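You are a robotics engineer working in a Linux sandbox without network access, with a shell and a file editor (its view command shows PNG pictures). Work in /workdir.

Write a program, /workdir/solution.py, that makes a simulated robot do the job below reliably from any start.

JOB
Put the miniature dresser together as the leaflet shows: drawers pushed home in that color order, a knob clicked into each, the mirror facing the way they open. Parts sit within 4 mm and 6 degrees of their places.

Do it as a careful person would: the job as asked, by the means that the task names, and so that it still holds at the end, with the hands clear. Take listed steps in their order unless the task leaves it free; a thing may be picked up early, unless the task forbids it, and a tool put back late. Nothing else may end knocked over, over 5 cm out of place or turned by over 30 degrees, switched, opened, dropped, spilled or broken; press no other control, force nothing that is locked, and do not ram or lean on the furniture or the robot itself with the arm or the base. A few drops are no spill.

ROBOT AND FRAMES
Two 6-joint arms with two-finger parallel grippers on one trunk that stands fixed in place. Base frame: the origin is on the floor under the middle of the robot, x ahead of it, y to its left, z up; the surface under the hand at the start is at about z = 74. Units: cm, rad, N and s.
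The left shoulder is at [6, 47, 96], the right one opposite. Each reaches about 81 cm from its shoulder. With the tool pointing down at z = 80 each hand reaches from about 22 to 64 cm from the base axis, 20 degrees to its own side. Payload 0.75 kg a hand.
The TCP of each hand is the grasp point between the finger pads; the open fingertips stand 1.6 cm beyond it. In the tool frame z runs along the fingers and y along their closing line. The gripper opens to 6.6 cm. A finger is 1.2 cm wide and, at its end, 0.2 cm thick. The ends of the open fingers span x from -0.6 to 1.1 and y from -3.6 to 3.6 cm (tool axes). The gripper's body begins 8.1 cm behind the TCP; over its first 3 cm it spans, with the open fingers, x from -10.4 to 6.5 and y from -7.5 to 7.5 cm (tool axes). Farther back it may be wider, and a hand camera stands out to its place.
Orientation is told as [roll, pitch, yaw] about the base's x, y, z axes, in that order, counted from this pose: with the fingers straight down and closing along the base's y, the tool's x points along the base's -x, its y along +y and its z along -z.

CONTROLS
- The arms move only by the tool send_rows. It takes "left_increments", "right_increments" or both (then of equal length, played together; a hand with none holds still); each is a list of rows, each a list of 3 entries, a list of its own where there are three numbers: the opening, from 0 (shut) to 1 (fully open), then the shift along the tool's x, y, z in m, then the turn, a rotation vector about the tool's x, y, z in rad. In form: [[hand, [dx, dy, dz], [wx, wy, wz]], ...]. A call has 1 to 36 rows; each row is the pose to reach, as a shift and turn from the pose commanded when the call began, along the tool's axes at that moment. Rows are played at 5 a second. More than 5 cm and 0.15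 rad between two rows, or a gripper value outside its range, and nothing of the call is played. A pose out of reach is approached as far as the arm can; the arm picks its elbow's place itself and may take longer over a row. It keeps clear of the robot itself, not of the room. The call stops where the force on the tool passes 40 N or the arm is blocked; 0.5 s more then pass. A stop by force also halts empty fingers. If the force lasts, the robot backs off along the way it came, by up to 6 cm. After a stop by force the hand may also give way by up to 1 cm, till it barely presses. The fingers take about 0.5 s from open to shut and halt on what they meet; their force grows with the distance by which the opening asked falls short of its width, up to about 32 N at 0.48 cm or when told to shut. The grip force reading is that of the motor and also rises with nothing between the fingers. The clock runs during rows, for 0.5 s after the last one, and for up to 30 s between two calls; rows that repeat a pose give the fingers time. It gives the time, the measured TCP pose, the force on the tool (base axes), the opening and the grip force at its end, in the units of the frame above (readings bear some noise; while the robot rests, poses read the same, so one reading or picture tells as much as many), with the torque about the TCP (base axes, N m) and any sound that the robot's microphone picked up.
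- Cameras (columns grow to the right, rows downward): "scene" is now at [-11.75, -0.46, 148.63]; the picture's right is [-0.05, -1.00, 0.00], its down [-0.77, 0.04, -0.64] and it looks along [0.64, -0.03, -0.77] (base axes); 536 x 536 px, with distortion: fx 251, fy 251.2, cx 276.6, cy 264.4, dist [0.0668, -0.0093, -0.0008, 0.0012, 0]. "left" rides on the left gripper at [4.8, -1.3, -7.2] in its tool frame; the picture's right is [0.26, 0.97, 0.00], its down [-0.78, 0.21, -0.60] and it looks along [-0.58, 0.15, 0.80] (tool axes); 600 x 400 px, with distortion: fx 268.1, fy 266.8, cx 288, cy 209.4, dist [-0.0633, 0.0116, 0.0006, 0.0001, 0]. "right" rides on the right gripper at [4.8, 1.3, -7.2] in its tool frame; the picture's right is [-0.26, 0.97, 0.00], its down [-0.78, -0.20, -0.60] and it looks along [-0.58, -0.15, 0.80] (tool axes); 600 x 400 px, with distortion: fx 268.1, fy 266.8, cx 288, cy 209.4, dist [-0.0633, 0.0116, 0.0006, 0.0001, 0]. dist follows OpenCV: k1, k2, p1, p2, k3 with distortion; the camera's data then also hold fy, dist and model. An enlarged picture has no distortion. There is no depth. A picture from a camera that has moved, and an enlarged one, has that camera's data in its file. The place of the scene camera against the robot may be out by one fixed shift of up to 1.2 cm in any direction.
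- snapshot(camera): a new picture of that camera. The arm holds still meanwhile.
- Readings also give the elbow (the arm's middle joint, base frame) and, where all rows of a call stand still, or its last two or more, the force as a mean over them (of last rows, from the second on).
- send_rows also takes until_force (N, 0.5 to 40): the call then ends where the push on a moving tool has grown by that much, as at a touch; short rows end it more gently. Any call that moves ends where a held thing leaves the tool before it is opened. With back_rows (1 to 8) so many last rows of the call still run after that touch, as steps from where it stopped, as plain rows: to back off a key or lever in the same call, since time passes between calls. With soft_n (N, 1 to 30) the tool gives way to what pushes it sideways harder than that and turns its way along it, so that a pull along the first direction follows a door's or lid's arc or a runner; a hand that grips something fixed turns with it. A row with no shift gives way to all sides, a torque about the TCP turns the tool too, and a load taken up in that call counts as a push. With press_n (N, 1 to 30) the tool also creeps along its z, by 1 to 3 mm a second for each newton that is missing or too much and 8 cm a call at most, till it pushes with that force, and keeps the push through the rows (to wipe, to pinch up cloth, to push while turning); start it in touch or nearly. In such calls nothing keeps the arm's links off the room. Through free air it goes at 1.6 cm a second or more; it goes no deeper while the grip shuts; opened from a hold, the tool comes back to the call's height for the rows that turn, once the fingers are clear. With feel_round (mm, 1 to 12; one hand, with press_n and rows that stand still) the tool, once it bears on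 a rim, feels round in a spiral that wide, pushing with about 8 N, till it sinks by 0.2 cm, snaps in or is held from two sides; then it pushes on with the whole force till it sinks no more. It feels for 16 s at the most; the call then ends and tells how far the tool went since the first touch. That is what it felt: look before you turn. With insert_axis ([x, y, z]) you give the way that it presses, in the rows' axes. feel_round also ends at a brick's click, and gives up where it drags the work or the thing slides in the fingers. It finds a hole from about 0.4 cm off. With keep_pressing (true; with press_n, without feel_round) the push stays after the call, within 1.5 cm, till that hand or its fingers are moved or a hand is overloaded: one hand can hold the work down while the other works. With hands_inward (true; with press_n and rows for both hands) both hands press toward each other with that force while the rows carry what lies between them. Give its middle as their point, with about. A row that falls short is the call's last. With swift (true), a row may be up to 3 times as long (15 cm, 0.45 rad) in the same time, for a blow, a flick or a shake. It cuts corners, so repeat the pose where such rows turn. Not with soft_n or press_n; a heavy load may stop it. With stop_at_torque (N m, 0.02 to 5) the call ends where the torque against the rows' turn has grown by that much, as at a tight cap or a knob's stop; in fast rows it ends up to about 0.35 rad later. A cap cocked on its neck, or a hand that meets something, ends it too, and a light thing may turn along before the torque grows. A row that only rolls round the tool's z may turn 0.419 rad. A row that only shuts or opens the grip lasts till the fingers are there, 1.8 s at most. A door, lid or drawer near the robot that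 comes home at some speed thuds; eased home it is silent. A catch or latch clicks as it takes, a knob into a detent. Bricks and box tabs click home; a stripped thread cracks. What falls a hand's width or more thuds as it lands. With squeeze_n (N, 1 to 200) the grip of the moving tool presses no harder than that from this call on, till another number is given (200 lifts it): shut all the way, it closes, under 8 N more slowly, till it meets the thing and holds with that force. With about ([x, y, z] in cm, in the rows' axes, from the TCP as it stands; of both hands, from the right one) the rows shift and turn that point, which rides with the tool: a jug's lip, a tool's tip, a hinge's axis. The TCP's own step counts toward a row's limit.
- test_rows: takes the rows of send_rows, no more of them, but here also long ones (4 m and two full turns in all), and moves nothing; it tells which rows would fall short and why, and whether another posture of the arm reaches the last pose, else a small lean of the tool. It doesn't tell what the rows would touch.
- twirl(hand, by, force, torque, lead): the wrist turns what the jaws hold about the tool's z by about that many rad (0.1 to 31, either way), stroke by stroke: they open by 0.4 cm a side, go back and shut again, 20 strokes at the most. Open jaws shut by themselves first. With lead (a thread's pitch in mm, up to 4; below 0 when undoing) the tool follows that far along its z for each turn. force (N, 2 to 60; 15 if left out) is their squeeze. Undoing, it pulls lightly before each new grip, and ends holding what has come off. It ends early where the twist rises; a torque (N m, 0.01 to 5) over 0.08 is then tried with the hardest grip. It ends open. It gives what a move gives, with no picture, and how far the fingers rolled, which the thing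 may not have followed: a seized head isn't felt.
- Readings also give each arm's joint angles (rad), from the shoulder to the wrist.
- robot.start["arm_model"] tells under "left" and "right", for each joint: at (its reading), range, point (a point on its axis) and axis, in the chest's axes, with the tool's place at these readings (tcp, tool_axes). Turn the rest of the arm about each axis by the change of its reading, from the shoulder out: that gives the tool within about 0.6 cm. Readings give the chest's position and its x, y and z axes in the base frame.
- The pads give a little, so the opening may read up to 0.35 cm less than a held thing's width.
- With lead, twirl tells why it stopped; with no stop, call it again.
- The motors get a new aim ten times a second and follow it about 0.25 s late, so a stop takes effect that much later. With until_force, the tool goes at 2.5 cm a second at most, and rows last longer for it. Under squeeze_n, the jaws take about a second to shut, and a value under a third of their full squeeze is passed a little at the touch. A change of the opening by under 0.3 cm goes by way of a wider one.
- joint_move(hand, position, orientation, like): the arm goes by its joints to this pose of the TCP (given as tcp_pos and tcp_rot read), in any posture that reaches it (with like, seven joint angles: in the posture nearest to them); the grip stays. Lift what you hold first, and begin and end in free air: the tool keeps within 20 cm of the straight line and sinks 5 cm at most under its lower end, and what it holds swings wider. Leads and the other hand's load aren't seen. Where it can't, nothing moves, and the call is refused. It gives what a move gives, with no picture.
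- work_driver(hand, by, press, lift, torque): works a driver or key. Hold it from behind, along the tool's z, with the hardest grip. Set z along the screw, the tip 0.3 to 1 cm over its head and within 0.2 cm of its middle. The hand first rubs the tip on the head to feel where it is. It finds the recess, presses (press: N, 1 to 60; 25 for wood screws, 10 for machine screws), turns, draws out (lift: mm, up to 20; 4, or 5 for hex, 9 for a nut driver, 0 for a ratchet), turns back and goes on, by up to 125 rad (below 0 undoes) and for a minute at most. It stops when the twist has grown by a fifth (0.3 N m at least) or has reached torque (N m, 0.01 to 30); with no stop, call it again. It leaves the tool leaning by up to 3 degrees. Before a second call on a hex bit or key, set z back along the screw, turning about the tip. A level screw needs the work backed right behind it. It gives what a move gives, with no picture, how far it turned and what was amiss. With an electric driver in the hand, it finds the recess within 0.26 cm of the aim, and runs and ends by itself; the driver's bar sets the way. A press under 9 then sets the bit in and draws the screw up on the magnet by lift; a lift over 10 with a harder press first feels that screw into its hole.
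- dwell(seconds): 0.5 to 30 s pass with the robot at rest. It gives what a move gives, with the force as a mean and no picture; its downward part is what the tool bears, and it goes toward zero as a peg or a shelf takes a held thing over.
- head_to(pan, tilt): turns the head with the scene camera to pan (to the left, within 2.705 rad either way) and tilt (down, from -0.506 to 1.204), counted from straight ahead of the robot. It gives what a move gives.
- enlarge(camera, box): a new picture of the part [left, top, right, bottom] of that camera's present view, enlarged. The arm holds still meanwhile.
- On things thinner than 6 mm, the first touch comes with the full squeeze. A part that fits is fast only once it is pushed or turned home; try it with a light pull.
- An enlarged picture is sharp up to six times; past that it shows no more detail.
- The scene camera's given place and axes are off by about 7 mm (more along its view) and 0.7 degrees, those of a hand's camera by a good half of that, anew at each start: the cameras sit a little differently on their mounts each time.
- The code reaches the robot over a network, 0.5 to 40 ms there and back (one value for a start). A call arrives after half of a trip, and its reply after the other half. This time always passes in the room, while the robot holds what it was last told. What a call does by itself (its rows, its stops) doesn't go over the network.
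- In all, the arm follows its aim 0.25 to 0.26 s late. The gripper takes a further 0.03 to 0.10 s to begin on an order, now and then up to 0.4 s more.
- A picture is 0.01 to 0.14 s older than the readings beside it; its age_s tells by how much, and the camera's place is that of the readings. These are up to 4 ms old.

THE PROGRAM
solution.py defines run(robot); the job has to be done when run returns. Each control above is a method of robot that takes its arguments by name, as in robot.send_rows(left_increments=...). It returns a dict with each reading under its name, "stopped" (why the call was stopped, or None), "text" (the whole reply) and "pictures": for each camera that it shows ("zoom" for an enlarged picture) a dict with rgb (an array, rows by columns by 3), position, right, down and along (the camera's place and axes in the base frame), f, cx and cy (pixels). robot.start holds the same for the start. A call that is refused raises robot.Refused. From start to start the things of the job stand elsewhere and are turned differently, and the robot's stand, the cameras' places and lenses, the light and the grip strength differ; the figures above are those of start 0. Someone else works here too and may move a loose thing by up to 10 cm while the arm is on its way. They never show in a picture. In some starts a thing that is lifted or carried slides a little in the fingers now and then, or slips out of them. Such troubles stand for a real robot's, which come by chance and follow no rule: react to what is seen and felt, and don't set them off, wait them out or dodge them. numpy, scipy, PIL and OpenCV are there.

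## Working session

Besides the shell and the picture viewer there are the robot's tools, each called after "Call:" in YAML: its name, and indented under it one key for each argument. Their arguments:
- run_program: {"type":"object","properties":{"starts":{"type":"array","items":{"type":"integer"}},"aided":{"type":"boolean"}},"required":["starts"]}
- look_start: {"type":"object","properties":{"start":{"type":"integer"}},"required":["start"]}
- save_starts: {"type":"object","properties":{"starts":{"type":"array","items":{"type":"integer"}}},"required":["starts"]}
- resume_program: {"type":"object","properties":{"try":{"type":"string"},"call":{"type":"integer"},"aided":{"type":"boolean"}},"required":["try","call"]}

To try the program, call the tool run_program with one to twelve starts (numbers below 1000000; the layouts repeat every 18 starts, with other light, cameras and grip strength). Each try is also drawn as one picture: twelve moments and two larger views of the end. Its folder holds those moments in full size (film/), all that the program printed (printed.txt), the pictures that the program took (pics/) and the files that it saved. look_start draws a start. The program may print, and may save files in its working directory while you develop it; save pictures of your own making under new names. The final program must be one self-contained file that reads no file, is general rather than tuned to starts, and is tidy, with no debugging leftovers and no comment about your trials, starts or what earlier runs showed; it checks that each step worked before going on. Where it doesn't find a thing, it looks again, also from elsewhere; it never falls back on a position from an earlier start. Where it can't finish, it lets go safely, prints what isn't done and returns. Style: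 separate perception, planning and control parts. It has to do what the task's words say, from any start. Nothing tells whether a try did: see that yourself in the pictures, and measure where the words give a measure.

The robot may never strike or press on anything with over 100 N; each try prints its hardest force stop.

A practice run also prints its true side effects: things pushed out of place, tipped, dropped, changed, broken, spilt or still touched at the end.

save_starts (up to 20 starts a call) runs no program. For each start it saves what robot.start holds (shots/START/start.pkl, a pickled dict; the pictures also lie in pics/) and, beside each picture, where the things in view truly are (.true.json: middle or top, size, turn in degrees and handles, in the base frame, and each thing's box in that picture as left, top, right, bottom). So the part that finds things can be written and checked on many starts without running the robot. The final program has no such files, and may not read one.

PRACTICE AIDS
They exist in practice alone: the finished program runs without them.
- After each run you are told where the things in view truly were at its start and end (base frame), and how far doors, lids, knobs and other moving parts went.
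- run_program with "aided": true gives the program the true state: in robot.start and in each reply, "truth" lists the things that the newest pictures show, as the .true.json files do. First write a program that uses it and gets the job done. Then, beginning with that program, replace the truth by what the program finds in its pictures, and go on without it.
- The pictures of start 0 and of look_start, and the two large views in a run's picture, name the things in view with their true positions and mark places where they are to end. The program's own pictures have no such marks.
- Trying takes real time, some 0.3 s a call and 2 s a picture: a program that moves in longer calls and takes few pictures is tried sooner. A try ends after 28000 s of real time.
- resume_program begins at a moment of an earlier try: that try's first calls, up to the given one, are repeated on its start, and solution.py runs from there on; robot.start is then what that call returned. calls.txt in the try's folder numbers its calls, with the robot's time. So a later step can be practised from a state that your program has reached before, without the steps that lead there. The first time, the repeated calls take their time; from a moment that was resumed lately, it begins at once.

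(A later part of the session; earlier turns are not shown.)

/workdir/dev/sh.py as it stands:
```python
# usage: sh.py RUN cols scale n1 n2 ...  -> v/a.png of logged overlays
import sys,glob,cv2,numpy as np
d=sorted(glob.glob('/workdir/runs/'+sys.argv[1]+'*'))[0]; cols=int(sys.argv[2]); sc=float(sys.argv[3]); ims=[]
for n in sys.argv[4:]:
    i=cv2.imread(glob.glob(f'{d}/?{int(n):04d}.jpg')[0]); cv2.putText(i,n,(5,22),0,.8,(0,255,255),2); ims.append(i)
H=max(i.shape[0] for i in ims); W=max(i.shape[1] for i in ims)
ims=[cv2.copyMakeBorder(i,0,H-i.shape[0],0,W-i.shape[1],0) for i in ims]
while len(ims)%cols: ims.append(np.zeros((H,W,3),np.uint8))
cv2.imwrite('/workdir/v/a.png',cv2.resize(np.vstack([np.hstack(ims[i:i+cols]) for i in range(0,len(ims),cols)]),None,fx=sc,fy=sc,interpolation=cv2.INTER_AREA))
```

```bash
cd /workdir; cat src/e*.py | head -290
```

```text
# ======================================================================================
# Planning: free space, grips and moves
# ======================================================================================

BACK_OFF = 4.5
CHASSIS_FRONT, CHASSIS_TOP, CHASSIS_MARGIN = 17.0, 83.0, 1.1
CHASSIS = Frame(np.eye(4), None, Shape("chassis", [block((-20, CHASSIS_FRONT), (-70, 70), (40, CHASSIS_TOP), ROBOT)]))
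# What the robot keeps off its forearm, and what it keeps off its chassis: balls (x, y, z, radius) in the tool frame.
HAND_CORNERS = np.array([(-10.6, y, z, 0) for y in (-2.6, 2.6) for z in (-16, -10)] + [(0, y, -11.2, 0) for y in (-7.7, 7.7)])
HAND_BULK = np.array([(x, y, z, 0.5) for x, z in ((-10, -9.8), (-10, -11.4), (-10, -13), (-7, -15)) for y in (-2, 2)]
                     + [(0, y, z, 0.5) for y in (-7.2, 7.2) for z in (-8.5, -10.7)]
                     + [(0, 0, z, radius) for z, radius in ((0, 1.8), (-4.5, 2.6), (-13.5, 3.9), (-17, 3.7), (-20, 3.0))] + [(4.7, 0, -9, 1.5)])
SIGHT_LINE = np.linspace((4.8, 0, -7.2), PINCH, 7)[1:5]


def hand_balls(width):
    """The hand as balls (x, y, z, radius) in the tool frame; the fingers are points along their edges."""
    sections = np.vstack([(1.65, -0.35, 1.0, 0.0, 0.25), FINGER_SECTIONS[1:]])[::-1]
    balls = []
    for z in (1.65, 0.8, 0.0, -1.0, -2.0, -3.2, -4.6, -6.2):
        low, high, inner, outer = (np.interp(z, sections[:, 0], sections[:, k]) for k in range(1, 5))
        balls += [(x, side * (width / 2 + y), z, 0) for side in (-1, 1)
                  for x, y in ((low, inner), (high, inner), (low, outer), (high, outer), ((low + high) / 2, outer))]
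    balls += [(x, y, -10, 2.3) for x, y in ((-1.2, 6), (0.3, 6), (-2.2, 3.8), (0.8, 4), (-3.5, 1.5), (1.5, 1.5)) for y in (-y, y)]
    balls += [(0, 0, z, 4.2) for z in (-13.5, -17, -20)]
    balls += [(x, y, z, 2.5) for x, z in ((-5.5, -12.5), (-8.6, -11.8), (-8.6, -14.2), (4.7, -9)) for y in (-1.2, 1.2)]
    return np.array(balls, float)


def arm_balls(model, postures, carried):
    """Centres (..., n, 3) and radii of the balls that ride on the tool, followed by those of the forearm."""
    elbow, wrist, tool, _ = model.links(postures)
    forearm = elbow[..., None, :] + np.linspace(0, 0.87, 8)[:, None] * (wrist - elbow)[..., None, :]
    return np.concatenate([apply_each(tool, carried[:, :3]), forearm], -2), np.r_[carried[:, 3], np.full(8, 4.0)]


def skin(bodies, spacing=2.4):
    """Points all over the boxes of some bodies."""
    points = []
    for body in bodies:
        for low, high in body.shape.boxes:
            counts = np.ceil((high - low) / spacing).astype(int) + 1
            grid = np.stack(np.meshgrid(*(np.linspace(a, b, n) for a, b, n in zip(low, high, counts))), -1).reshape(-1, 3)
            points.append(apply(body.world, grid[((grid == low) | (grid == high)).any(1)]))
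    points = np.vstack(points)
    return points[np.unique(np.rint(points / (0.3 * spacing)), axis=0, return_index=True)[1]]


def strain(model, postures, give=0.0):
    """A cost that is near 0 for easy postures, rises toward the robot's own limits and is infinite beyond them.

    The limits keep some room in hand, of which `give` (rad) may be used up.
    """
    margin = np.minimum(postures - JOINT_LOW, JOINT_HIGH - postures)
    elbow, wrist, tool, _ = Kinematics.links(model, postures)
    corners, bulk = (apply_each(tool, balls[:, :3]) for balls in (HAND_CORNERS, HAND_BULK))
    corners, back = corners - wrist[..., None, :], unit(elbow - wrist)[..., None, :]
    apart = np.linalg.norm(corners - back * np.maximum((corners * back).sum(-1, keepdims=True), 0), axis=-1).min(-1) - 4
    outside = np.maximum(bulk[..., ::2] - (CHASSIS_FRONT, CHASSIS_TOP) - CHASSIS_MARGIN, 0)
    apart = np.minimum(apart, 2 * (np.linalg.norm(outside, axis=-1) - HAND_BULK[:, 3]).min(-1))
    cost = np.exp(-np.maximum(margin, 0) / (0.1, 0.1, 0.25, 0.1, 0.15, 0.1)) @ (2, 2, 6, 2, 2, 2) + np.exp(-np.maximum(apart, 0))
    return np.where((margin > -give).all(-1) & (apart > -10 * give), cost, np.inf)


class Space:
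    """The room that one arm has among some bodies and the other arm, with a finger opening and perhaps a load."""

    def __init__(self, model, bodies, width, other=None, load=None):
        self.model, self.other = model, other
        self.obstacles = Obstacles([*bodies, CHASSIS])
        self.carried = hand_balls(width)
        if load is not None:
            self.carried = np.vstack([self.carried, np.insert(load, 3, 0, 1)])

    def gaps(self, postures):
        """How far the whole arm, and how far its bulky parts, stay from the bodies."""
        centres, radii = arm_balls(self.model, postures, self.carried)
        gaps = self.obstacles.distance(centres) - radii
        return np.array([gaps.min(-1), gaps[..., radii > 0].min(-1)])

    def clearance(self, postures):
        """How far the arm stays from the bodies and from the other arm."""
        centres, radii = arm_balls(self.model, postures, self.carried)
        nearest = (self.obstacles.distance(centres) - radii).min(-1)
        if self.other is not None:
            for centre, radius in zip(*self.other):
                if np.linalg.norm(np.clip(centre, centres.min((0, 1)), centres.max((0, 1))) - centre) < 14:
                    nearest = np.minimum(nearest, (np.linalg.norm(centres - centre, axis=-1) - radii).min(-1) - radius - 1)
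        return nearest

    def dense(self, corners, step=3.0, turn_step=0.115):
        """Postures along straight joint moves through the corners, near enough together to be rows."""
        path = [corners[0]]
        for start, end in zip(corners, corners[1:]):
            shares = np.linspace(0, 1, 25)
            tools = self.model.tool(start + shares[:, None] * (end - start))
            cosines = (np.einsum("nij,nij->n", tools[1:, :3, :3], tools[:-1, :3, :3]) - 1) / 2
            lengths = np.maximum(np.linalg.norm(np.diff(tools[:, :3, 3], axis=0), axis=1) / step, np.arccos(np.clip(cosines, -1, 1)) / turn_step)
            lengths = np.r_[0, np.cumsum(np.maximum(lengths, np.abs(end - start).max() / 24 / 0.2) + 1e-6)]
            marks = np.linspace(0, lengths[-1], math.ceil(lengths[-1]) + 1)[1:]
            path += list(start + np.interp(marks, lengths, shares)[:, None] * (end - start))

    def free(self, path, ends, margin):
        """Whether a path keeps the margin, and stays above low clutter, except as it leaves and nears its ends."""
        tools, strained = self.model.tool(path), np.isinf(strain(self.model, path))
        away = [np.linalg.norm(tools[:, :3, 3] - tools[k, :3, 3], axis=1) for k in (0, -1)]
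        if (strained & (away[0] > 5 * strained[0])).any():
            return False
        aside = np.min([np.linalg.norm(tools[:, :2, 3] - tools[k, :2, 3], axis=1) for k in (0, -1)], 0)
        lowest = (tools[:, 2, :3] @ self.carried[:, :3].T - self.carried[:, 3]).min(1) + tools[:, 2, 3]
        if ((lowest < TABLE + CLUTTER_HEIGHT) & (aside > 4)).any():
            return False
        needed = np.minimum(margin, np.minimum(*(end - 0.2 + 0.15 * distance for end, distance in zip(ends, away))))
        return all((self.clearance(path[k::3]) >= needed[k::3]).all() for k in range(min(3, len(path))))

    def raised(self, posture):
        """Postures above and behind this one."""
        tool = self.model.tool(posture)
        inward = unit((self.model.shoulder - tool[:3, 3]) * (1, 1, 0))
        steps = [Z * 5, Z * 10, Z * 16, -tool[:3, 2] * 6, -tool[:3, 2] * 12, Z * 10 + inward * 4, Z * 18 + inward * 8, Z * 26 + inward * 12]
        postures, reached = self.model.solve(np.array([shift(*step) @ tool for step in steps]))
        nearby = [q for q in postures[reached] if np.abs(q - posture).max() < 1.2]
        return nearby + [posture - (0, lean, 0, 0, 0, 0) for lean in (0.2, 0.45) if len(nearby) < 5]

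    def route(self, start, goal, margins=(2.5, 1.3)):
        """A free path of postures from start to goal, or None."""
        ends = self.clearance(np.array([start, goal]))
        options = [[q for q in (start, a, b, goal) if q is not None]
                   for a in [None, *self.raised(start)] for b in [None, *self.raised(goal)]]
        random = np.random.default_rng(0)
        for corners in [options[k] for k in random.integers(len(options), size=160)]:
            middle = (corners[1] + corners[-2]) / 2 + random.normal((0, -0.3, 0, 0, 0, 0), (0.3, 0.25, 0.3, 0.4, 0.4, 0.4))
            options.append(corners[:len(corners) // 2] + [middle] + corners[len(corners) // 2:])
        options.sort(key=lambda corners: np.linalg.norm(np.diff(corners, axis=0) * (1, 1, 1, 0.4, 0.5, 0.3), axis=1).sum() + 0.15 * len(corners))
        for margin in margins:
            for corners in options:
                path = self.dense(corners)
                if self.free(path, ends, margin):
                    return path
        return None

    def straight(self, tools):
        """The postures for a row of tool poses, or None if the arm cannot run through them."""
        postures, reached = self.model.solve(np.array(tools))
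        smooth = len(tools) < 2 or np.abs(np.diff(postures, axis=0)).max() < 0.6
        return postures if reached.all() and smooth and np.isfinite(strain(self.model, postures)).all() else None


class Grip:
    """A way to hold a part: the tool's pose in the part's frame, the width held and the opening to come with."""

    def __init__(self, tool, width, opening, cost):
        self.tool, self.width, self.opening, self.cost = tool, width, opening, cost


def pinches(spots, closing, approach, tilts, width, opening, depth=0.7, view=0.4, cost=0.0):
    """Grips at these spots, leaning about the closing line. `view` is the cost of having the camera on the lower side."""
    grips = []
    for spot, tilt, side in itertools.product(spots, np.radians(tilts), (-1, 1)):
        along = turn(closing * tilt) @ approach
        tool = frame(along, np.cross(side * closing, along))
        tool[:3, 3] = spot - tool[:3, :3] @ (PINCH[0], 0, PINCH[2] - depth)
        lower = np.sign(round(tool[:3, 0] @ approach, 3))
        grips.append(Grip(tool, width, opening, cost + 0.8 * tilt ** 2 + 0.5 * (abs(view) + view * lower)))
    return grips


def edge_pinches(spots, closing, approach, tilts, width, opening, cost=0.0):
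    """Grips in which the fingertips reach as far as the spots, along the approach, and no farther."""
    return [grip for tilt in tilts for grip in pinches(np.array(spots) - approach * 0.5 * abs(math.sin(math.radians(tilt))),
                                                       closing, approach, [tilt], width, opening, 0.0, cost=cost)]


def grips_of(shape):
    """All the ways in which a part of this shape may be held, but for its symmetry."""
    some, many = range(-45, 46, 15), range(-70, 71, 10)
    if shape is SHELF:
        return (pinches([(0, 2.2 - DEPTH / 2, 0)], Z, Y, range(-30, 31, 10), 0.5, 2.2)
                + pinches([(0, 1.3 - DEPTH / 2, 0)], Z, Y, range(-45, 46, 5), 0.5, 2.2, cost=0.8))
    if shape is KNOB:
        return (pinches([(0, 0, 1.25)], X, -Z, range(-40, 41, 10), 1.7, 3.0, 0.45, -0.6)
                + pinches([(0, 0, 1.25)], X, -Z, [-70, -60, -50, 50, 60, 70], 1.7, 3.0, 0.36, -0.6)
                + pinches([(0, 0, 1.2)], X, -Z, [-150, -135, -120, -105, 105, 120, 135, 150], 1.7, 3.0, 0.25, -0.6))
    if shape is TOP:
        return [grip for tilt in range(-60, 61, 10) for grip in edge_pinches([(0, BOSS_Y, PLATE + 0.18 + abs(tilt) / 300)], Y, -Z, [tilt], 2.3, 4.2)]
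    if shape is MIRROR:
        return pinches([(0, 0, 6.6)], Y, -Z, many, 0.75, 2.6) + pinches([(0, 0, 4.63)], X, -Z, many, 5.8, 6.6, 0.3, cost=2)
    if shape is CARCASS:
        walls = (-5.86, 5.86)
        return (pinches([(x, FRONT + 1.5, z) for x in walls for z in BAYS[1:3]], X, Y, some, 0.88, 3.0, view=0)
                + pinches([(x, 0, CROWN - 1.5) for x in walls], X, -Z, some, 0.88, 3.0, view=0)
                + pinches([(0, BACK + 0.25, CROWN - 1.5)], Y, -Z, some, 0.5, 2.6, view=0))
    flat = turn(X * -FINGER_TAPER)
    grips = pinches([(0, 1.5, -0.07)], flat @ Z, flat @ Y, range(-30, 31, 10), 3.8, 5.8)
    grips += edge_pinches([(0, 0.6, 0)], Z, Y, range(-30, 31, 10), 4.0, 5.8, 3.0)
    for pitch in np.radians([10, 18]):
        grips += pinches([(0, 0.3 + 2.3 * pitch, 0)], turn(X * pitch) @ Z, turn(X * pitch) @ Y, range(-30, 31, 15), 4.1, 6.2, cost=3.5 + 15 * pitch)
    for tilt, y, z in ((40, 4.5, 1.0), (45, 4.0, 1.0), (45, 4.3, 0.7), (50, 3.6, 1.0), (50, 4.15, 0.45), (55, 3.25, 1.0), (55, 3.9, 0.2), (60, 3.6, 0.1)):
        grips += pinches([(x, y, z) for x in (-5, 5)], X, Y, [-tilt], 0.4, 2.2, view=1.0, cost=0.5 * y + 2 * z - 2)
    grips += pinches([(x, 4.5, 1.0) for x in (-5, 5)], X, -Z, (-45, -15, 15), 0.4, 2.2, cost=2)
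    return grips + [grip for side in (-1, 1) for grip in pinches([(4.6 * side, 0.6, 0)], Z, Y, [45 * side], 4.0, 5.8, 0.3, cost=4)]


def pokes_of(shape):
    """Poses of the shut fingers just in front of a shelf or a drawer."""
    pokes = []
    for x in (0, -2.4, 2.4, -3.6, 3.6):
        spot = [(x, shape.low[1] - 0.25, 0.05 if shape is SHELF else -0.7)]
        pokes += edge_pinches(spot, Z, Y, range(-30, 31, 10), 0, 0, abs(x))
        if shape is SHELF:
            for down in turn(X * -0.4), turn(X * -0.6):
                pokes += edge_pinches(spot, down @ Z, down @ Y, range(-30, 31, 10), 0, 0, abs(x) + 0.5)
        else:
            pokes += edge_pinches(spot, X, Y, (-30, -40, -50), 0, 0, abs(x))
    return pokes


def twins_of(shape):
    """The turns that leave a shape as it is."""
    if shape is SHELF:
        return np.array([np.eye(4)] + [spin(axis, np.pi) for axis in (X, Y, Z)])
    if shape is KNOB:
        return np.array([spin(Z, angle) for angle in np.arange(16) * np.pi / 8])
    return np.eye(4)[None]


class Place:
    """A pose for a part, perhaps in a hole or slot of a base. It gets there by a straight stroke from the direction `out`."""

    def __init__(self, world, stroke, cost=0.0, out=Z, base=None):
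        self.world, self.cost, self.out, self.lift, self.base = world, cost, out, shift(*(stroke * out)), base


class Seat:
    """Where a part is to sit in another. Heights count from there, along the way by which the part comes out."""

    # Per shape: the direction out, the heights of the first touch and of letting go, and how far in it is surely inside.
    KINDS = {SHELF: (-Y, BACK - FRONT, 0, 0.25), TOP: (Z, 0.77, 0, 0.39), KNOB: (Z, PEG, 0, 0.39), MIRROR: (Z, TAB, 0, 0.6),
             **dict.fromkeys(DRAWERS, (-Y, BACK - FRONT + OVERHANG, 5.6, 1.5))}
    AIMS = ((0, 0), (0, 0), (0, 0.12), (0, -0.12), (0.12, 0), (-0.12, 0))

    def __init__(self, base, local, shape, twin=np.eye(4)):
        self.frame, self.shape, self.base = Frame(local @ twin, base), shape, base
        while self.base.parent is not None:
            self.base = self.base.parent
        out, self.depth, self.release, sure = self.KINDS[shape]
        self.depth = SLOT_DEPTH if base.shape is RACK else self.depth
        out = np.rint(out @ twin[:3, :3])
        self.tip, self.inside, self.allowance = frame(out, X, out * (shape.hull @ out).min()), self.depth - sure, np.zeros(3)

    @property
    def out(self):
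        return (self.frame.world @ self.tip)[:3, 2]

    def place(self, cost=0.0):
        return Place(self.pose(self.release), self.depth + 2.0 - self.release, cost, self.out)

    def pose(self, height, x=0.0, y=0.0, yaw=0.0, tilt=0.0):
        """The part's pose with its tip this high over the seat; x runs along the part's width.

        A drawer enters the middle of its bay and then sinks onto the shelf.
        """
        y += np.interp(height, (4.5, 7.5), (0, DRAWER_PLAY / 2)) * (self.shape in DRAWERS)
        return self.frame.world @ self.tip @ shift(x, y, height) @ spin(Z, yaw) @ spin(Y, tilt) @ inverse(self.tip)

    def offset(self, part):
        """Shift and turn of a part's tip from its seated pose."""
        return difference(inverse(self.pose(0) @ self.tip) @ part.world @ self.tip, np.eye(4))

    def way_in(self, attempt):
        """The offsets at which the part is measured and at which it is aimed, and the stages that then lead it inside.

        A stage has its offsets, and the point along the part's width that has to be inside after it. A shelf goes
        in corner by corner, the first from within the carcass, and a wiggle makes each find its groove. The other
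        parts go round in small circles; those with round pegs first try it straight.
        """
        depth, (x, y) = self.depth, self.AIMS[attempt]
        if self.shape is SHELF:
            tilt, corner, shares = 0.07, SHELF.high[0], np.linspace(0, 1, 33)
            wiggle = np.sin(8 * np.pi * shares) * np.interp(shares, (0, 0.4, 0.8, 1), (0.2, 0.4, 0.4, 0.2)) * (1.3 if attempt else 1) / corner
            first = [(depth + h, x - 0.6, y, yaw, tilt) for h, yaw in zip(np.linspace(0.6, -0.12, 8), wiggle)]
            first += [(depth - 0.12, x - 0.45 + 0.75 * done, y, yaw, tilt) for done, yaw in zip(shares, wiggle)]
            second = [(depth - 0.25 - 0.7 * done, x + 0.1 + 0.2 * done, y - corner * yaw, yaw, tilt) for done, yaw in zip(shares, wiggle / 2)]
            return (depth + 1.3, x - 0.6, y, 0, tilt), (depth + 0.7, x - 0.6, y, 0, tilt), [(first, corner), (second, -corner)]
        turns = np.linspace(0, 3, 25)
        circle = np.exp(2j * np.pi * turns)
        if self.shape in DRAWERS:
```

```bash
cd /workdir; cat src/e*.py | tail -n +291
```

```text
            way = [(8.6 - 0.3 * done, x + spot.real, y + 0.7 * spot.imag) for done, spot in zip(turns, np.minimum(0.1 + 0.1 * turns, 0.28) * circle)]
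            return (depth + 0.45, x, y), (depth - 0.5, x, y), [([(8.9, x, y), *way, (7.65,), (7.6,)], 0)]
        way = [(depth - 0.15 - 0.08 * done, x + spot.real, y + spot.imag) for done, spot in zip(turns, np.minimum(0.1 * turns, 0.2) * circle)]
        way = way if attempt or self.shape is MIRROR else way[:1]
        way = [(depth, x, y), *way, *((h, x, y) for h in np.linspace(depth - 0.4, self.inside - 0.35, 3))]
        return (depth + 0.75, x, y), (depth + 0.15, x, y), [(way, 0)]


class Move:
    """One pick and place. The grip refers to the part's pose `start`, and to the place's pose turned by `twin`."""

    def __init__(self, arm, grip, start, place, twin, last):
        self.arm, self.grip, self.start, self.place, self.twin, self.last = arm, grip, start, place, twin, last
        self.end = place.world @ twin


class MovePlanner:
    """Chooses arm and grip for bringing a part to one of some places, by way of other places if need be."""

    REGRIP = 4.0

    def __init__(self, scene, arms, part, grips=None):
        self.part, self.arms, self.twins = part, arms, twins_of(part.shape)
        self.family = scene.family(part) or [part]
        self.others = [body for body in scene.solids() if body not in self.family]
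        own = Obstacles(self.family)
        self.grips = []
        for grip in grips or grips_of(part.shape):
            balls = hand_balls(grip.opening)
            if part is arms[0].held or (own.distance(apply(part.world @ grip.tool, balls[:, :3])) - balls[:, 3]).min() > 0.05:
                self.grips.append(grip)
        self.tools = np.array([grip.tool for grip in self.grips])

    def postures(self, place):
        """Postures at the grip, backed off and lifted: (arm, grip, twin, 3, 6)."""
        tools = (place.world @ self.twins)[None] @ self.tools[:, None]
        stages = np.stack([tools, tools @ shift(z=-BACK_OFF), place.lift @ tools], -3)
        return np.array([arm.model.solve(stages)[0] for arm in self.arms])

    def reach_costs(self, place):
        postures = self.postures(place)
        costs = np.array([strain(arm.model, q).max(-1) for arm, q in zip(self.arms, postures)])
        costs[np.ptp(postures, axis=-2).max(-1) > 1.0] = np.inf
        if self.part.shape is CARCASS:
            tools, middle = place.world @ self.tools, apply(place.world, (0, 0.8, 12))
            lever = np.abs((np.cross(middle - tools[:, :3, 3], Z) * tools[:, :3, 1]).sum(1))
            costs += np.where(lever < 7, 0.02 * lever ** 2, np.inf)[:, None]
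        return costs

    def room_costs(self, place, costs):
        """The reach costs, raised for grips that are tight or blocked, or in which the hand's camera is blind."""
        postures, tools = self.postures(place), (place.world @ self.twins)[None] @ self.tools[:, None]
        costs += 3 * (Obstacles(self.others).distance(apply_each(tools, SIGHT_LINE)).min(-1) < 0.5)
        for a, arm in enumerate(self.arms):
            for opening in {grip.opening for grip in self.grips}:
                chosen = np.isfinite(costs[a]) & np.array([grip.opening == opening for grip in self.grips])[:, None]
                if chosen.any():
                    room, beside_bulk = Space(arm.model, self.others, opening).gaps(postures[a][chosen]).min(-1)
                    costs[a][chosen] += np.where(room > 0.08, 1.5 * np.exp(-np.maximum(room, 0) / 0.5) + 2.5 * np.exp(-np.maximum(beside_bulk, 0)), np.inf)
        return costs

    def taking_costs(self):
        """What it costs to take the part where it is: (arm, grip)."""
        start = Place(self.part.world, 3.0)
        return self.room_costs(start, self.reach_costs(start)).min(-1)

    def effort(self, place=None):
        """The cost of the best grip that takes the part where it is and, if a place is given, suits that too."""
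        costs = self.taking_costs() + [grip.cost for grip in self.grips]
        return (costs if place is None else costs + self.room_costs(place, self.reach_costs(place)).min(-1)).min()

    def touches(self, place):
        """The arms and grips with which the part can be reached at a place, best first."""
        costs = self.room_costs(place, self.reach_costs(place))[..., 0] + [grip.cost for grip in self.grips]
        costs += 0.3 * np.linalg.norm(self.postures(place)[:, :, 0, 0] - [[arm.q] for arm in self.arms], axis=-1)
        order = np.argsort(costs, axis=None)[:np.isfinite(costs).sum()]
        return [(self.arms[a], self.grips[g]) for a, g in zip(*np.unravel_index(order, costs.shape))]

    def onward(self, places, last):
        """The moves of a part that is held already, best first."""
        costs = np.array([self.room_costs(place, self.reach_costs(place))[0, 0] + place.cost for place in places]).ravel()
        for k in np.argsort(costs)[:np.isfinite(costs).sum()]:
            place, twin = divmod(k, len(self.twins))
            yield Move(self.arms[0], self.grips[0], self.part.world, places[place], self.twins[twin], last)

    def moves(self, goals, stops, lift, setbacks):
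        """The first moves of the best plans, best first. After setbacks other grips get their chance."""
        places = [Place(self.part.world, lift), *goals, *stops]
        full = np.array([self.reach_costs(place) for place in places])
        extra = np.array([place.cost for place in places])
        grip_costs = np.tile([grip.cost for grip in self.grips], len(self.arms))
        grip_costs += setbacks * np.random.default_rng(setbacks).random(len(grip_costs))
        is_goal, checked = np.array([place in goals for place in places]), set()
        while True:
            table = full.min(-1).reshape(len(places), -1)
            remaining, rounds = np.where(is_goal, extra, np.inf), []
            for _ in range(3 if stops else 1):
                arrival = table + remaining[:, None]
                arrival[0] = np.inf
                totals = table + arrival.min(0) + grip_costs
                rounds.append((totals.argmin(1), arrival.argmin(0)))
                remaining = np.where(is_goal, extra, totals.min(1) + self.REGRIP + extra)
            if not np.isfinite(remaining[0]):
                return
            chain = [0]
            for best_grip, best_place in reversed(rounds):
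                if not is_goal[chain[-1]]:
                    chain.append(best_place[best_grip[chain[-1]]])
            if set(chain) <= checked:
                a, g = divmod(rounds[-1][0][0], len(self.grips))
                first, second = (self.twins[full[k, a, g].argmin()] for k in chain[:2])
                yield Move(self.arms[a], self.grips[g], self.part.world @ first, places[chain[1]], second, bool(is_goal[chain[1]]))
                full[chain[1], a, g] = np.inf
            for k in set(chain) - checked:
                full[k] = self.room_costs(places[k], full[k])
                checked.add(k)


def swing(space, hull, grip, start, end):
    """Tool poses that carry the carcass low over the bench between two resting poses, never face down; or None."""
    random = np.random.default_rng(0)
    whole = turn_vector(end[:3, :3] @ start[:3, :3].T)
    turns = [whole] + [whole - 2 * np.pi * unit(whole)] * (norm(whole) > 2.2)
    first, final = (apply(matrix, CARCASS.centre)[:2] for matrix in (start, end))
    plans = [(0.3 * height + 0.1 * norm(aside) + abs(share - 0.5), vector, height, (first + final) / 2 + aside, share)
             for vector in turns for height in (2.0, 4.0, 7.0, 11.0)
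             for aside, share in [(np.zeros(2), 0.5), *zip(random.normal(0, 6, (40, 2)), random.choice([0, 0.15, 0.35, 0.5, 0.65, 0.85, 1], 40))]]
    for _, vector, height, via, share in sorted(plans, key=lambda plan: plan[0]):
        keys = np.array([(*first, 0, 0), (*first, 0, height), (*via, share, height), (*final, 1, height), (*final, 1, 2.0)])
        poses = []
        for a, b in zip(keys, keys[1:]):
            count = math.ceil(max(norm(b[:2] - a[:2]) / 1.6, abs(b[3] - a[3]) / 1.0, abs(b[2] - a[2]) * norm(vector) / 0.08))
            for x, y, done, lifted in np.linspace(a, b, count + 1)[1:]:
                rotation = turn(vector * done) @ start[:3, :3]
                middle = rotation @ CARCASS.centre
                poses.append(pose(rotation, (x - middle[0], y - middle[1], TABLE + lifted - (hull @ rotation[2]).min())))
        poses = np.array(poses)
        postures = space.straight(poses @ grip.tool)
        if postures is not None and (poses[:, 2, 1] < max(0.06, start[2, 1] + 0.01)).all():
            needed = np.minimum(1.2, space.clearance(postures[:1])[0] - 0.3 + 0.2 * np.arange(len(poses)))
            if all((space.clearance(postures[k::4]) > needed[k::4]).all() for k in range(min(4, len(poses)))):
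                return poses
    return None


def viewpoints(space, mount, target, distances=(16, 21, 27)):
    """Free postures from which the hand's camera sees a point in the upper half of its picture, easiest first."""
    tools = []
    aim = turn(X * -0.25)
    for distance, rise, bearing, roll in itertools.product(distances, (45, 62, 80), range(0, 360, 30), range(0, 360, 45)):
        rise, bearing, roll = np.radians([rise, bearing, roll])
        sight = -np.array([math.cos(rise) * math.cos(bearing), math.cos(rise) * math.sin(bearing), math.sin(rise)])
        tools.append(frame(sight, np.cross(sight, Z), target - distance * sight) @ spin(Z, roll) @ pose(aim) @ inverse(mount))
    postures = space.model.solve(np.array(tools))[0]
    costs = strain(space.model, postures) + 0.1 * np.abs(postures[:, [3, 5]]).sum(1)
    order = np.argsort(costs)[:min(240, np.isfinite(costs).sum())]
    return postures[order][space.clearance(postures[order]) > 3.0] if len(order) else postures[:0]


def spots_shown(scene, camera, spots):
    """Which of the spots a hand's camera at this pose shows, near enough and clear of its fingers."""
    x, y, z = apply(inverse(camera), spots).T
    return (np.abs(x) < 0.8 * z) & (y > -0.65 * z) & (y < 0.05 * z) & (z < 36) & scene.in_sight(camera[:3, 3], spots)


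class Site:
    """The strip of bench, up to the sill, where the dresser is built.

    The carcass first lies there with its feet toward the robot. Then it stands facing the robot, far
    enough from the chassis for a hand to reach the lowest drawer.
    """

    WIDTH, LYING_LENGTH, STAND_X = 14.0, 24.0, 45.5
    DRESSER = Shape("dresser", [block((-7.5, 7.5), (-6, 6.5), (0, CROWN + PLATE), UNKNOWN)])

    def __init__(self, x, y):
        self.x, self.y = x, y

    def lying(self):
        return resting(CARCASS, CARCASS.stances[1][0], -np.pi / 2, (self.x + CARCASS.centre[2], self.y))

    def standing(self, x=STAND_X, yaw=0.0):
        return resting(CARCASS, Z, yaw - np.pi / 2, (x, self.y))

    def dresser(self):
        return Frame(self.standing(), None, self.DRESSER)

    def distance(self, points, length=60.0):
        outside = np.abs(points[..., :2] - (self.x + length / 2, self.y)) - (length / 2, self.WIDTH / 2)
        return np.linalg.norm(np.maximum(outside, 0), axis=-1)

    def covers(self, part, length=60.0):
        return self.distance(skin([part], 1.0), length).min() < 1.8

    def blockers(self, scene, arms):
        """The loose parts that lie on the site, or that could not be taken once the dresser stands there."""
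        def hemmed_in(part):
            planner = MovePlanner(scene, arms, part)
            planner.others = [body for body in planner.others if not body.under(scene.carcass)]
            without = planner.effort()
            planner.others.append(self.dresser())
            return planner.effort() > without + (2 if part.shape is KNOB else 4)

        return [part for part in scene.loose() if part in scene.drawers + scene.knobs and (self.covers(part) or hemmed_in(part))]

    @classmethod
    def choose(cls, scene, arms):
        """The site that the arms reach best and that takes the least clearing."""
        fixtures = skin([body for body in (scene.rack, scene.holder, scene.top) if body in scene.known])
        shelves = MovePlanner(scene, arms[1:], Frame(np.eye(4), None, SHELF))
        grip_costs = [grip.cost for grip in shelves.grips]
        removal = {part: min(20, MovePlanner(scene, arms, part).effort())
                   for part in scene.loose() if part in scene.drawers + scene.knobs}
        best = (np.inf, None)
        for x, y in itertools.product(np.arange(19.0, 33), np.arange(-14.0, 18)):
            site = cls(x, y)
            plinth = np.c_[np.full(5, x + 2.5), y + np.linspace(-7, 7, 5)]
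            if site.distance(fixtures).min() < 1.8 or x + cls.LYING_LENGTH > scene.sill.world[0, 3] - 3 or scene.room_at(plinth).min() < 0.4:
                continue
            farthest = Place(shift(y=2) @ site.lying() @ SHELF_SEATS[-1], 11)
            cost = 0.15 * abs(y) + min(90, 5 * (shelves.reach_costs(farthest)[0].min(-1) + grip_costs).min())
            cost += sum(2 + removal[part] * site.covers(part, cls.LYING_LENGTH) for part in removal if site.covers(part))
            best = min(best, (cost, site), key=lambda entry: entry[0])
        return best[1]


def free_places(scene, part, seed=0, site=None, count=70):
    """Some places where a part can rest, on the bare bench or on the rack, and off the site if one is given.

    A knob is laid on its side, or let go aslant so that it tips onto it.
    """
    shape = part.shape
    others = Obstacles([body for body in scene.known if not body.under(part) and body not in (scene.bench, scene.rack)])
    spots = np.vstack([part.middle[:2], scene.CELLS[::2, ::2][scene.room_at(scene.CELLS[::2, ::2]) > 2.5]])
    spots = np.insert(spots, 2, 0, 1)
    if shape is not KNOB:
        spots = np.vstack([spots, apply(shift(z=-TABLE) @ scene.rack.world, [(x, y, RACK_HEIGHT) for x in (-1, 1, 3) for y in (-1.5, 0, 1.5)])])
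    ups = [shape.stances[2 * (shape is KNOB)][0]]
    if shape in DRAWERS and part.world[2, 2] > 0.9:
        ups.append(shape.stances[1][0])
    if shape is KNOB and site is not None:
        ups.append(unit((1, 0, 0.6)))
    turned = [resting(shape, up, yaw, (0, 0)) for up in ups for yaw in np.arange(12) * np.pi / 6]
    worlds = np.array([shift(*spot) @ world for spot in spots for world in turned])
    points = apply_each(worlds, apply(inverse(part.world), skin([part], 3.0)))
    off_rack = Obstacles([scene.rack]).distance(points)
    on_rack = (points[..., 2].min(1) > TABLE + 1) & (off_rack < 0.3).any(1)
    allowed = on_rack | ((scene.room_at(points).min(1) > 0.8) & (off_rack.min(1) > 1.0))
    if site is not None:
        allowed &= (site.distance(points).min(1) > 2.5) & (Obstacles([site.dresser()]).distance(points).min(1) > 7) & ~on_rack
    worlds, rooms = worlds[allowed], others.distance(points[allowed]).min(1)
    costs = np.where(rooms > 1.0, 4 * np.exp(-rooms / 2.5) + 0.03 * np.linalg.norm(worlds[:, :3, 3] - part.middle, axis=1), np.inf)
    costs += 0.3 * np.maximum(worlds[:, 0, 3] - scene.sill.world[0, 3] + 11, 0)
    order = np.argsort(costs + 6 * np.random.default_rng(seed).random(len(costs)))[:min(count, np.isfinite(costs).sum())]
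    return [Place(worlds[k], 3.0, costs[k] + (shape is KNOB) * (4 + 5 * abs(worlds[k, 2, 2]))) for k in order]


def free_seats(scene, part):
    """The empty holes of the holder for a knob, or the empty slots of the rack for a shelf or the mirror."""
    base = scene.holder if part.shape is KNOB else scene.rack
    worlds = holder_places(base) if part.shape is KNOB else [base.world @ slot for slot in rack_slots(part.shape)]
    taken = [other.world[:2, 3] for other in scene.loose() if other is not base]
    return [Place(world, 3.4, base=base) for world in worlds if base in scene.known and all(norm(spot - world[:2, 3]) > 2 for spot in taken)]
```

```bash
cd /workdir; cat dev/ld.py; cat dev/tail.py | head -150
```

```text
# offline: loads all of src + tail; helpers to load logged looks/surveys/checkpoints
import glob,sys,json,os
for _f in sorted(glob.glob('/workdir/src/*.py'))+['/workdir/dev/tail.py']:
    _s=open(_f).read()
    if _f.endswith('tail.py'): _s=_s[:_s.index('def wrap_method')]
    exec(compile(_s,_f,'exec'))
print=_print
def rd(r): return sorted(glob.glob('/workdir/runs/'+r+'*'))[0]
def ck(r,k): return loads(pickle.load(open(f'{rd(r)}/c{k:02d}.pk','rb'))[1])
class Replay:
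    def __init__(s,pics): s.pics=[dict(p,rgb=cv2.imdecode(p['rgb'],1)) for p in pics]
    def snapshot(s,camera): return {'pictures':{camera:s.pics.pop(0)}}
    def enlarge(s,camera,box): return {'pictures':{'zoom':s.pics.pop(0)}}
def lk(r,n):
    "-> job, arm, freedoms, args, kwargs, truth; job.worker.eyes.look(arm,freedoms,*args,**kwargs) replays it"
    global _ROBOT
    b,pics,truth=pickle.load(open(f'{rd(r)}/l{n:04d}.pk','rb')); _ROBOT=Replay(pics); return (*loads(b),truth)
def sv(r,n):
    "-> job, view, truth"
    b,pics,truth=pickle.load(open(f'{rd(r)}/s{n:04d}.pk','rb')); job=loads(b); E=job.worker.eyes
    return job,View(Replay(pics).pics[0],E.camera,E.palette),truth
def sheet(ims,cols,out='/workdir/v/a.png',sc=1):
    H=max(i.shape[0] for i in ims); W=max(i.shape[1] for i in ims)
    ims=[cv2.copyMakeBorder(i,0,H-i.shape[0],0,W-i.shape[1],0) for i in ims]
    while len(ims)%cols: ims.append(np.zeros((H,W,3),np.uint8))
    im=np.vstack([np.hstack(ims[i:i+cols]) for i in range(0,len(ims),cols)])
    cv2.imwrite(out,cv2.resize(im,None,fx=sc,fy=sc,interpolation=cv2.INTER_AREA))
TOPPED=CARCASS
Scene.cluttered=np.zeros(Scene.CELLS.shape[:2],bool); Scene.clutter=[]
_pf=Arm.palette_for
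def _pf2(s,p):
    if not hasattr(s,'palettes'): s.palettes=[s.palette] if getattr(s,'palette',None) else []
    return _pf(s,p)
Arm.palette_for=_pf2


# ================= DEV TAIL =================
import sys, pickle, io, time, base64, traceback, zlib
np.set_printoptions(precision=2, suppress=True, linewidth=170)
_G = globals()
_print = print
def print(*a, **k):
    with open('trace.txt', 'a') as f: _print(*a, file=f)
    if not str(a[0]).startswith('  ') and not (str(a[0]).startswith('== ') and DEV.get('quiet') and not str(a[0]).startswith('== end')): _print(*a)
def _ids():
    d = {}
    for k, v in _G.items():
        if isinstance(v, Shape) or (isinstance(v, type) and v.__module__ == Shape.__module__): d[id(v)] = k
    for i, v in enumerate(DRAWERS): d[id(v)] = 'DRAWERS[%d]' % i
    for i, v in FINGERS.items(): d[id(v)] = 'FINGERS[%d]' % i
    return d
def dumps(obj, pictures=False):
    ids = _ids()
    class P(pickle.Pickler):
        def persistent_id(self, o):
            if isinstance(o, Proxy): return '_ROBOT'
            if not pictures and isinstance(o, np.ndarray) and o.ndim == 3 and o.dtype == np.uint8 and o.shape[0] > 100: return 'np.zeros(%s,np.uint8)' % (o.shape,)
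            if isinstance(o, View): return 'None'
            return ids.get(id(o))
    f = io.BytesIO(); P(f).dump(obj); return zlib.compress(f.getvalue(), 1)
def loads(b):
    class U(pickle.Unpickler):
        def persistent_load(self, k): return eval(k, _G)
    return U(io.BytesIO(zlib.decompress(b))).load()
_ROBOT = None

class Proxy:
    def __init__(s, robot, n=0):
        s.robot, s.n, s.start, s.Refused, s.t, s.truth, s.pics, s.log = robot, n, robot.start, robot.Refused, 0, None, 0, []
    def __getattr__(s, name):
        def call(**k):
            r = getattr(s.robot, name)(**k); s.n += 1; s.t = r.get('t', s.t); s.last = r
            if r.get('truth'): s.truth = r['truth']
            s.log.append((s.n, name, k, {a: b for a, b in r.items() if a not in ('pictures', 'arm_model')}))
            if any('out of reach' in a for a in r): print('   #%d REACH' % s.n, [b for a, b in r.items() if 'out of reach' in a])
            if r.get('stopped'): print('   #%d STOP %s' % (s.n, r['stopped']))
            for l in r.get('text', '').split('\n'):
                if l and name not in ('enlarge', 'snapshot') and not l.startswith(('t:', 'left', 'right', 'chest', 'head', 'stopped', 'truth', 'stops so far')): print('   #%d TEXT' % s.n, l[:200])
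            return r
        return call
def draw(view, bodies, scenery, sc=1, gain=1.3):
    im = cv2.resize(np.clip(view.image[..., ::-1] * gain, 0, 255).astype(np.uint8), None, fx=sc, fy=sc, interpolation=cv2.INTER_CUBIC)
    for b in bodies:
        o = Outline(view, b, scenery)
        if not len(o.edge): continue
        o.measure(4); q = (np.minimum(o.strength / .5, 1) * np.exp(-.5 * (o.found / 1.2) ** 2)).max(1)
        for p, n, l, g in zip(o.pixels, o.across, o.length, q):
            t = n[::-1] * (1, -1) * l * .3; f = lambda v: tuple(int(x) for x in ((v + .5) * sc - .5) * 16)
            cv2.line(im, f(p - t), f(p + t), (0, 255, 0) if g > .45 else (255, 0, 255), 1, cv2.LINE_AA, 4)
    return im
def where(b):
    w = b.world
    return '%s %s z%s x%s' % (b.name, b.middle.round(1), w[:3, 2].round(2), w[:3, 0].round(2))
def wrap_method(cls, name, before=None, after=None):
    f = getattr(cls, name)
    def g(self, *a, **k):
        c = before(self, *a, **k) if before else None
        r = f(self, *a, **k)
        if after: after(self, r, c, *a, **k)
        return r
    setattr(cls, name, g)
_RAW = []
def _view_after(self, r, c, picture, *a, **k): _RAW.append(picture)
wrap_method(View, '__init__', None, _view_after)
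def _look_before(self, arm, freedoms=(), *a, **k):
    _RAW.clear(); return dumps((_JOB, arm, freedoms, a, k)), arm.tool.copy(), time.time(), [f.node.world for f in freedoms]
def _look_after(self, fit, c, arm, freedoms=(), *a, **k):
    n = _ROBOT.n; d = difference(arm.tool, c[1])
    s = '   #%d look %s %s hand %.2f %.1f' % (n, arm.side[0], 'FAIL' if fit is None else ' '.join('%.2f/%d' % fit.match(view=v) for v in fit.views), norm(d[:3]), np.degrees(norm(d[3:])))
    for f, w in zip(freedoms, c[3]):
        g = gap(f.node.local, f.prior); s += ' | %s q%.2f %.2f %.1f' % (f.node.name, (quality(fit, *self.scene.family(f.node)) or -1) if fit and f.node.shape else 0, g[0], np.degrees(g[1]))
    print(s, ' %.1fs' % (time.time() - c[2]), 'WIDE' * bool(fit and freedoms and fit.freedoms[1].root[0, 0] > 1.1 * freedoms[0].root[0, 0]))
    raw = list(_RAW)
    open('l%04d.pk' % n, 'wb').write(pickle.dumps((c[0], [dict(p, rgb=cv2.imencode('.jpg', np.asarray(p['rgb']), [1, 97])[1]) for p in raw], _ROBOT.truth)))
    views = fit.views if fit else [View(p, cam) for p, cam in zip(raw, (arm.camera, self.camera))]
    ims = [draw(v, self.scene.anchors(), self.scenery()) for v in views]
    cv2.imwrite('l%04d.jpg' % n, np.hstack([cv2.resize(i, (i.shape[1] * 400 // i.shape[0], 400), interpolation=cv2.INTER_AREA) for i in ims]))
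wrap_method(Eyes, 'look', _look_before, _look_after)
_PANO = []
wrap_method(Eyes, 'panorama', None, lambda self, r, c: _PANO.append(r))
def _survey_before(self): _RAW.clear(); return dumps(_JOB), {b: b.world for b in self.scene.known}, time.time()
def _survey_after(self, r, c):
    n, S = _ROBOT.n, self.scene; v = _PANO.pop()
    open('s%04d.pk' % n, 'wb').write(pickle.dumps((c[0], [dict(p, rgb=cv2.imencode('.jpg', np.asarray(p['rgb']), [1, 97])[1]) for p in _RAW], _ROBOT.truth)))
    cv2.imwrite('s%04d.jpg' % n, draw(v, S.anchors(), self.scenery()))
    print('   #%d survey missing %s moved %s %.1fs' % (n, [p.name for p in S.parts if p not in S.known],
          [(p.name, round(norm(p.world[:3, 3] - c[1][p][:3, 3]), 1)) for p in S.loose() if p in c[1] and norm(p.world[:3, 3] - c[1][p][:3, 3]) > .4], time.time() - c[2]))
wrap_method(Eyes, 'survey', _survey_before, _survey_after)
def _plan_after(self, m, c, part, *a, **k):
    t = m.start @ m.grip.tool; e = m.end @ m.grip.tool
    print('   plan %s %s last=%s from %s along %s to %s along %s cam %s %.1fs' % (part.name, m.arm.side, m.last, t[:3, 3].round(0), t[:3, 2], e[:3, 3].round(0), e[:3, 2], e[:3, 0], time.time() - c))
wrap_method(Worker, 'plan', lambda *a, **k: time.time(), _plan_after)
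wrap_method(Eyes, 'find_fingers', None, lambda self, r, c, arm: print('   #%d mount %s %s' % (_ROBOT.n, r, difference(arm.camera.local, arm.mount)[:3])))
def _front_after(self, r, c, view, robot):
    print('   #%d front %s' % (_ROBOT.n, ['%s %.2f' % (p.name, b[1, 3] - p.local[1, 3]) for p, b in self.bays.items() if p.under(self.carcass) and not self.home(p)]))
    cv2.imwrite('f%04d.jpg' % _ROBOT.n, draw(view, self.family(self.carcass), self.known + robot))
wrap_method(Scene, 'check_front', None, _front_after)
wrap_method(Arm, 'set_fingers', None, lambda self, r, c, *a, **k: print('   #%d fingers %s -> %.2f' % (_ROBOT.n, a, self.width)))
def _off(seat, part): return seat.offset(part) * [1, 1, 1, 57, 57, 57]
def _true(name): return [(t['centre'], t['yaw'], t['tilt']) for t in _ROBOT.truth or () if name in t['name']]
wrap_method(Worker, 'sight_seat', None, lambda self, r, c, arm, seat, *a, **k: print('        seen', _off(seat, arm.held)))
for _m in ('guide',):
    wrap_method(Worker, _m, None, lambda self, r, c, arm, seat, *a, _m=_m, **k: print('   #%d %s' % (_ROBOT.n, _m), _off(seat, arm.held), arm.reply[arm.side + '_ft_force'], 'w%.2f' % arm.width))
def _confirm_after(self, r, c, part):
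    print('   #%d confirm %.2f -> %.2f %s' % (_ROBOT.n, sys._getframe(2).f_locals['score'], r, where(part)))
    cv2.imwrite('k%04d.jpg' % _ROBOT.n, draw(View(_RAW[-1], self.view.camera), [part], self.scenery + [part]))
wrap_method(Search, 'confirm', None, _confirm_after)
wrap_method(Scene, 'remember', None, lambda self, r, c, part: print('   #%d found %s' % (_ROBOT.n, where(part))))
_SERVO = []
wrap_method(Arm, 'play', lambda self, aims, **k: (self.q.copy(), self.aim.copy()), lambda self, r, c, aims, **k: _SERVO.append((_ROBOT.n, self.side, c[0], c[1], np.array(aims), self.q.copy(), self.servos.load, r, self.reply[self.side + '_ft_force'])))
_FAILS = []
def checkpoint(job, index):
    open('c%02d.pk' % index, 'wb').write(pickle.dumps((_ROBOT.n, dumps(job))))
    pickle.dump((_SERVO, _ROBOT.log), open('log.pkl', 'wb'))
def run(robot):
    global _ROBOT, _JOB
    if DEV.get('state'):
        n, blob = pickle.loads(base64.b64decode(DEV['state'])); _ROBOT = Proxy(robot, n); _JOB = loads(blob)
    else:
        _ROBOT = Proxy(robot); _JOB = Job(_ROBOT)
    t0 = time.time()
    try:
        if 'experiment' in _G: return experiment(_JOB)
        attempt = Job.attempt
        def logged(job, name, step):
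            i = [n for n, _, _ in job.steps()].index(name)
            if i >= DEV.get('stop', 99) or time.time() - t0 > DEV.get('limit', 4200): raise KeyboardInterrupt
            if not job.worker.setbacks: checkpoint(job, i)
            else: checkpoint(job, 50 + len(_FAILS)); _FAILS.append(i)
            print('== %d %s  #%d t=%.0f real=%.0f%s' % (i, name, _ROBOT.n, _ROBOT.t, time.time() - t0, ' c%d' % (49 + len(_FAILS)) if job.worker.setbacks else ''))
            attempt(job, name, step)
        Job.attempt = logged
        _JOB.run()
    except KeyboardInterrupt:
        pass
    except Exception:
        print(traceback.format_exc(limit=-4)[-900:])
    finally:
        checkpoint(_JOB, 99); print('== end #%d t=%.0f real=%.0f' % (_ROBOT.n, _ROBOT.t, time.time() - t0))
```

```bash
cd /workdir; grep -E "^==|FAIL|STOP|plan|front" runs/030_start56/trace.txt | cut -c1-200 | head -60; echo; tail -30 runs/030_start56/trace.txt | cut -c1-220
```

```text
== 0 get ready  #0 t=0 real=0
== 1 lay the carcass down  #42 t=94 real=155
   plan green right last=True from [31. -2. 82.] along [ 0.    0.2  -0.98] to [29.  4. 82.] along [-0.01  0.2  -0.98] cam [-0.51  0.84  0.17] 1.3s
   plan knob right last=True from [ 38. -16.  77.] along [ 0.07 -0.16 -0.98] to [ 38. -45.  78.] along [-0.12  0.12 -0.98] cam [ 0.69 -0.7  -0.17] 7.9s
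   plan carcass right last=True from [ 46. -18.  86.] along [ 0.87 -0.   -0.5 ] to [ 33. -17.  83.] along [-0.51 -0.   -0.86] cam [-0.86 -0.    0.51] 0.9s
== 2 fit shelf 1  #106 t=190 real=365
   plan shelf right last=True from [ 40. -28.  82.] along [-0.   -0.17 -0.98] to [ 30. -11.  82.] along [-0.02 -0.17 -0.98] cam [ 0.   -0.98  0.17] 0.3s
== 3 fit shelf 2  #136 t=242 real=470
   plan shelf right last=True from [ 46. -28.  82.] along [-0.   -0.17 -0.98] to [ 34. -11.  82.] along [-0.02  0.17 -0.98] cam [0.01 0.98 0.17] 1.2s
== 4 fit shelf 3  #172 t=301 real=585
   plan shelf right last=True from [ 52. -29.  82.] along [ 0.    0.17 -0.98] to [ 39. -11.  82.] along [-0.02  0.17 -0.98] cam [0.01 0.98 0.17] 0.3s
== 5 stand the carcass up  #202 t=347 real=673
   plan carcass right last=True from [ 33. -16.  83.] along [-0.28 -0.   -0.96] to [ 41. -17.  86.] along [ 0.97  0.   -0.26] cam [-0.26 -0.   -0.97] 0.7s
== 9 fit the top  #220 t=383 real=778 c50
== 9 fit the top  #222 t=388 real=782 c51
== 9 fit the top  #224 t=390 real=787 c52
== 9 fit the top  #226 t=392 real=792 c53
== 9 fit the top  #228 t=395 real=796 c54
== 9 fit the top  #230 t=397 real=804 c55
== end #234 t=403 real=819

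   #220 look r 0.79/121 0.89/589 hand 0.02 0.2 | carcass q0.81 0.17 0.3  8.5s 
stand the carcass up: no free way for the right arm
== 9 fit the top  #220 t=383 real=778 c50
   #221 TEXT the right wrist leant on something, up to 11 N
   #222 TEXT the right wrist leant on something, up to 11 N
fit the top: no free way for the right arm
== 9 fit the top  #222 t=388 real=782 c51
   #223 TEXT the right wrist leant on something, up to 11 N
   #224 TEXT the right wrist leant on something, up to 11 N
fit the top: no free way for the right arm
== 9 fit the top  #224 t=390 real=787 c52
   #225 TEXT the right wrist leant on something, up to 11 N
   #226 TEXT the right wrist leant on something, up to 11 N
fit the top: no free way for the right arm
== 9 fit the top  #226 t=392 real=792 c53
   #227 TEXT the right wrist leant on something, up to 11 N
   #228 TEXT the right wrist leant on something, up to 11 N
fit the top: no free way for the right arm
== 9 fit the top  #228 t=395 real=796 c54
   #229 TEXT the right wrist leant on something, up to 11 N
   #230 TEXT the right wrist leant on something, up to 11 N
fit the top: no free way for the right arm
== 9 fit the top  #230 t=397 real=804 c55
   #231 TEXT the right wrist leant on something, up to 11 N
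   #232 TEXT the right wrist leant on something, up to 11 N
fit the top: no free way for the right arm
   #233 TEXT the right wrist leant on something, up to 11 N
   #234 TEXT the right wrist leant on something, up to 11 N
Not done: fit the top; fit the cream drawer; fit the green drawer; fit the teal drawer; fit the blue drawer; fit the blue drawer's knob; fit the teal drawer's knob; fit the green drawer's knob; fit the cream drawer's kno
== end #234 t=403 real=819
```

```bash
cd /workdir; grep -n -A24 "== 5 stand" runs/030_start56/trace.txt | cut -c1-200; python dev/sh.py 030_start56 2 1 218 220; ls runs/030_start56/film
```

```text
134:== 5 stand the carcass up  #202 t=347 real=673
135-   plan carcass right last=True from [ 33. -16.  83.] along [-0.28 -0.   -0.96] to [ 41. -17.  86.] along [ 0.97  0.   -0.26] cam [-0.26 -0.   -0.97] 0.7s
136-   #204 look r 0.83/525 hand 0.04 0.2 | carcass q0.78 0.06 0.1  2.4s 
137-   #207 fingers (0,) -> 0.87
138-   #210 look r 0.87/177 0.86/488 hand 0.12 0.2 | carcass q0.72 5.95 30.7  32.8s WIDE
139-   #213 look r 0.79/149 0.87/576 hand 0.16 0.3 | carcass q0.77 1.86 9.4  5.5s WIDE
140-   #216 fingers (3.0,) -> 2.97
141-   #217 REACH ["row 3 (row 3: the arm would meet the robot's body; short by 1.6 cm and 0.017 rad)"]
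142-   #217 TEXT the right wrist leant on something, up to 25 N
143-   #218 TEXT the right wrist leant on something, up to 23 N
144-   #220 look r 0.79/121 0.89/589 hand 0.02 0.2 | carcass q0.81 0.17 0.3  8.5s 
145-stand the carcass up: no free way for the right arm
146-== 9 fit the top  #220 t=383 real=778 c50
147-   #221 TEXT the right wrist leant on something, up to 11 N
148-   #222 TEXT the right wrist leant on something, up to 11 N
149-fit the top: no free way for the right arm
150-== 9 fit the top  #222 t=388 real=782 c51
151-   #223 TEXT the right wrist leant on something, up to 11 N
152-   #224 TEXT the right wrist leant on something, up to 11 N
153-fit the top: no free way for the right arm
154-== 9 fit the top  #224 t=390 real=787 c52
155-   #225 TEXT the right wrist leant on something, up to 11 N
156-   #226 TEXT the right wrist leant on something, up to 11 N
157-fit the top: no free way for the right arm
158-== 9 fit the top  #226 t=392 real=792 c53
00_0s.png
01_15s.png
02_55s.png
03_78s.png
04_100s.png
05_118s.png
06_163s.png
07_194s.png
08_229s.png
09_279s.png
10_354s.png
11_403s.pngTraceback (most recent call last):
  File "/workdir/dev/sh.py", line 5, in <module>
    i=cv2.imread(glob.glob(f'{d}/?{int(n):04d}.jpg')[0]); cv2.putText(i,n,(5,22),0,.8,(0,255,255),2); ims.append(i)
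                 ~~~~~~~~~~~~~~~~~~~~~~~~~~~~~~~~~~~^^^
IndexError: list index out of range
```

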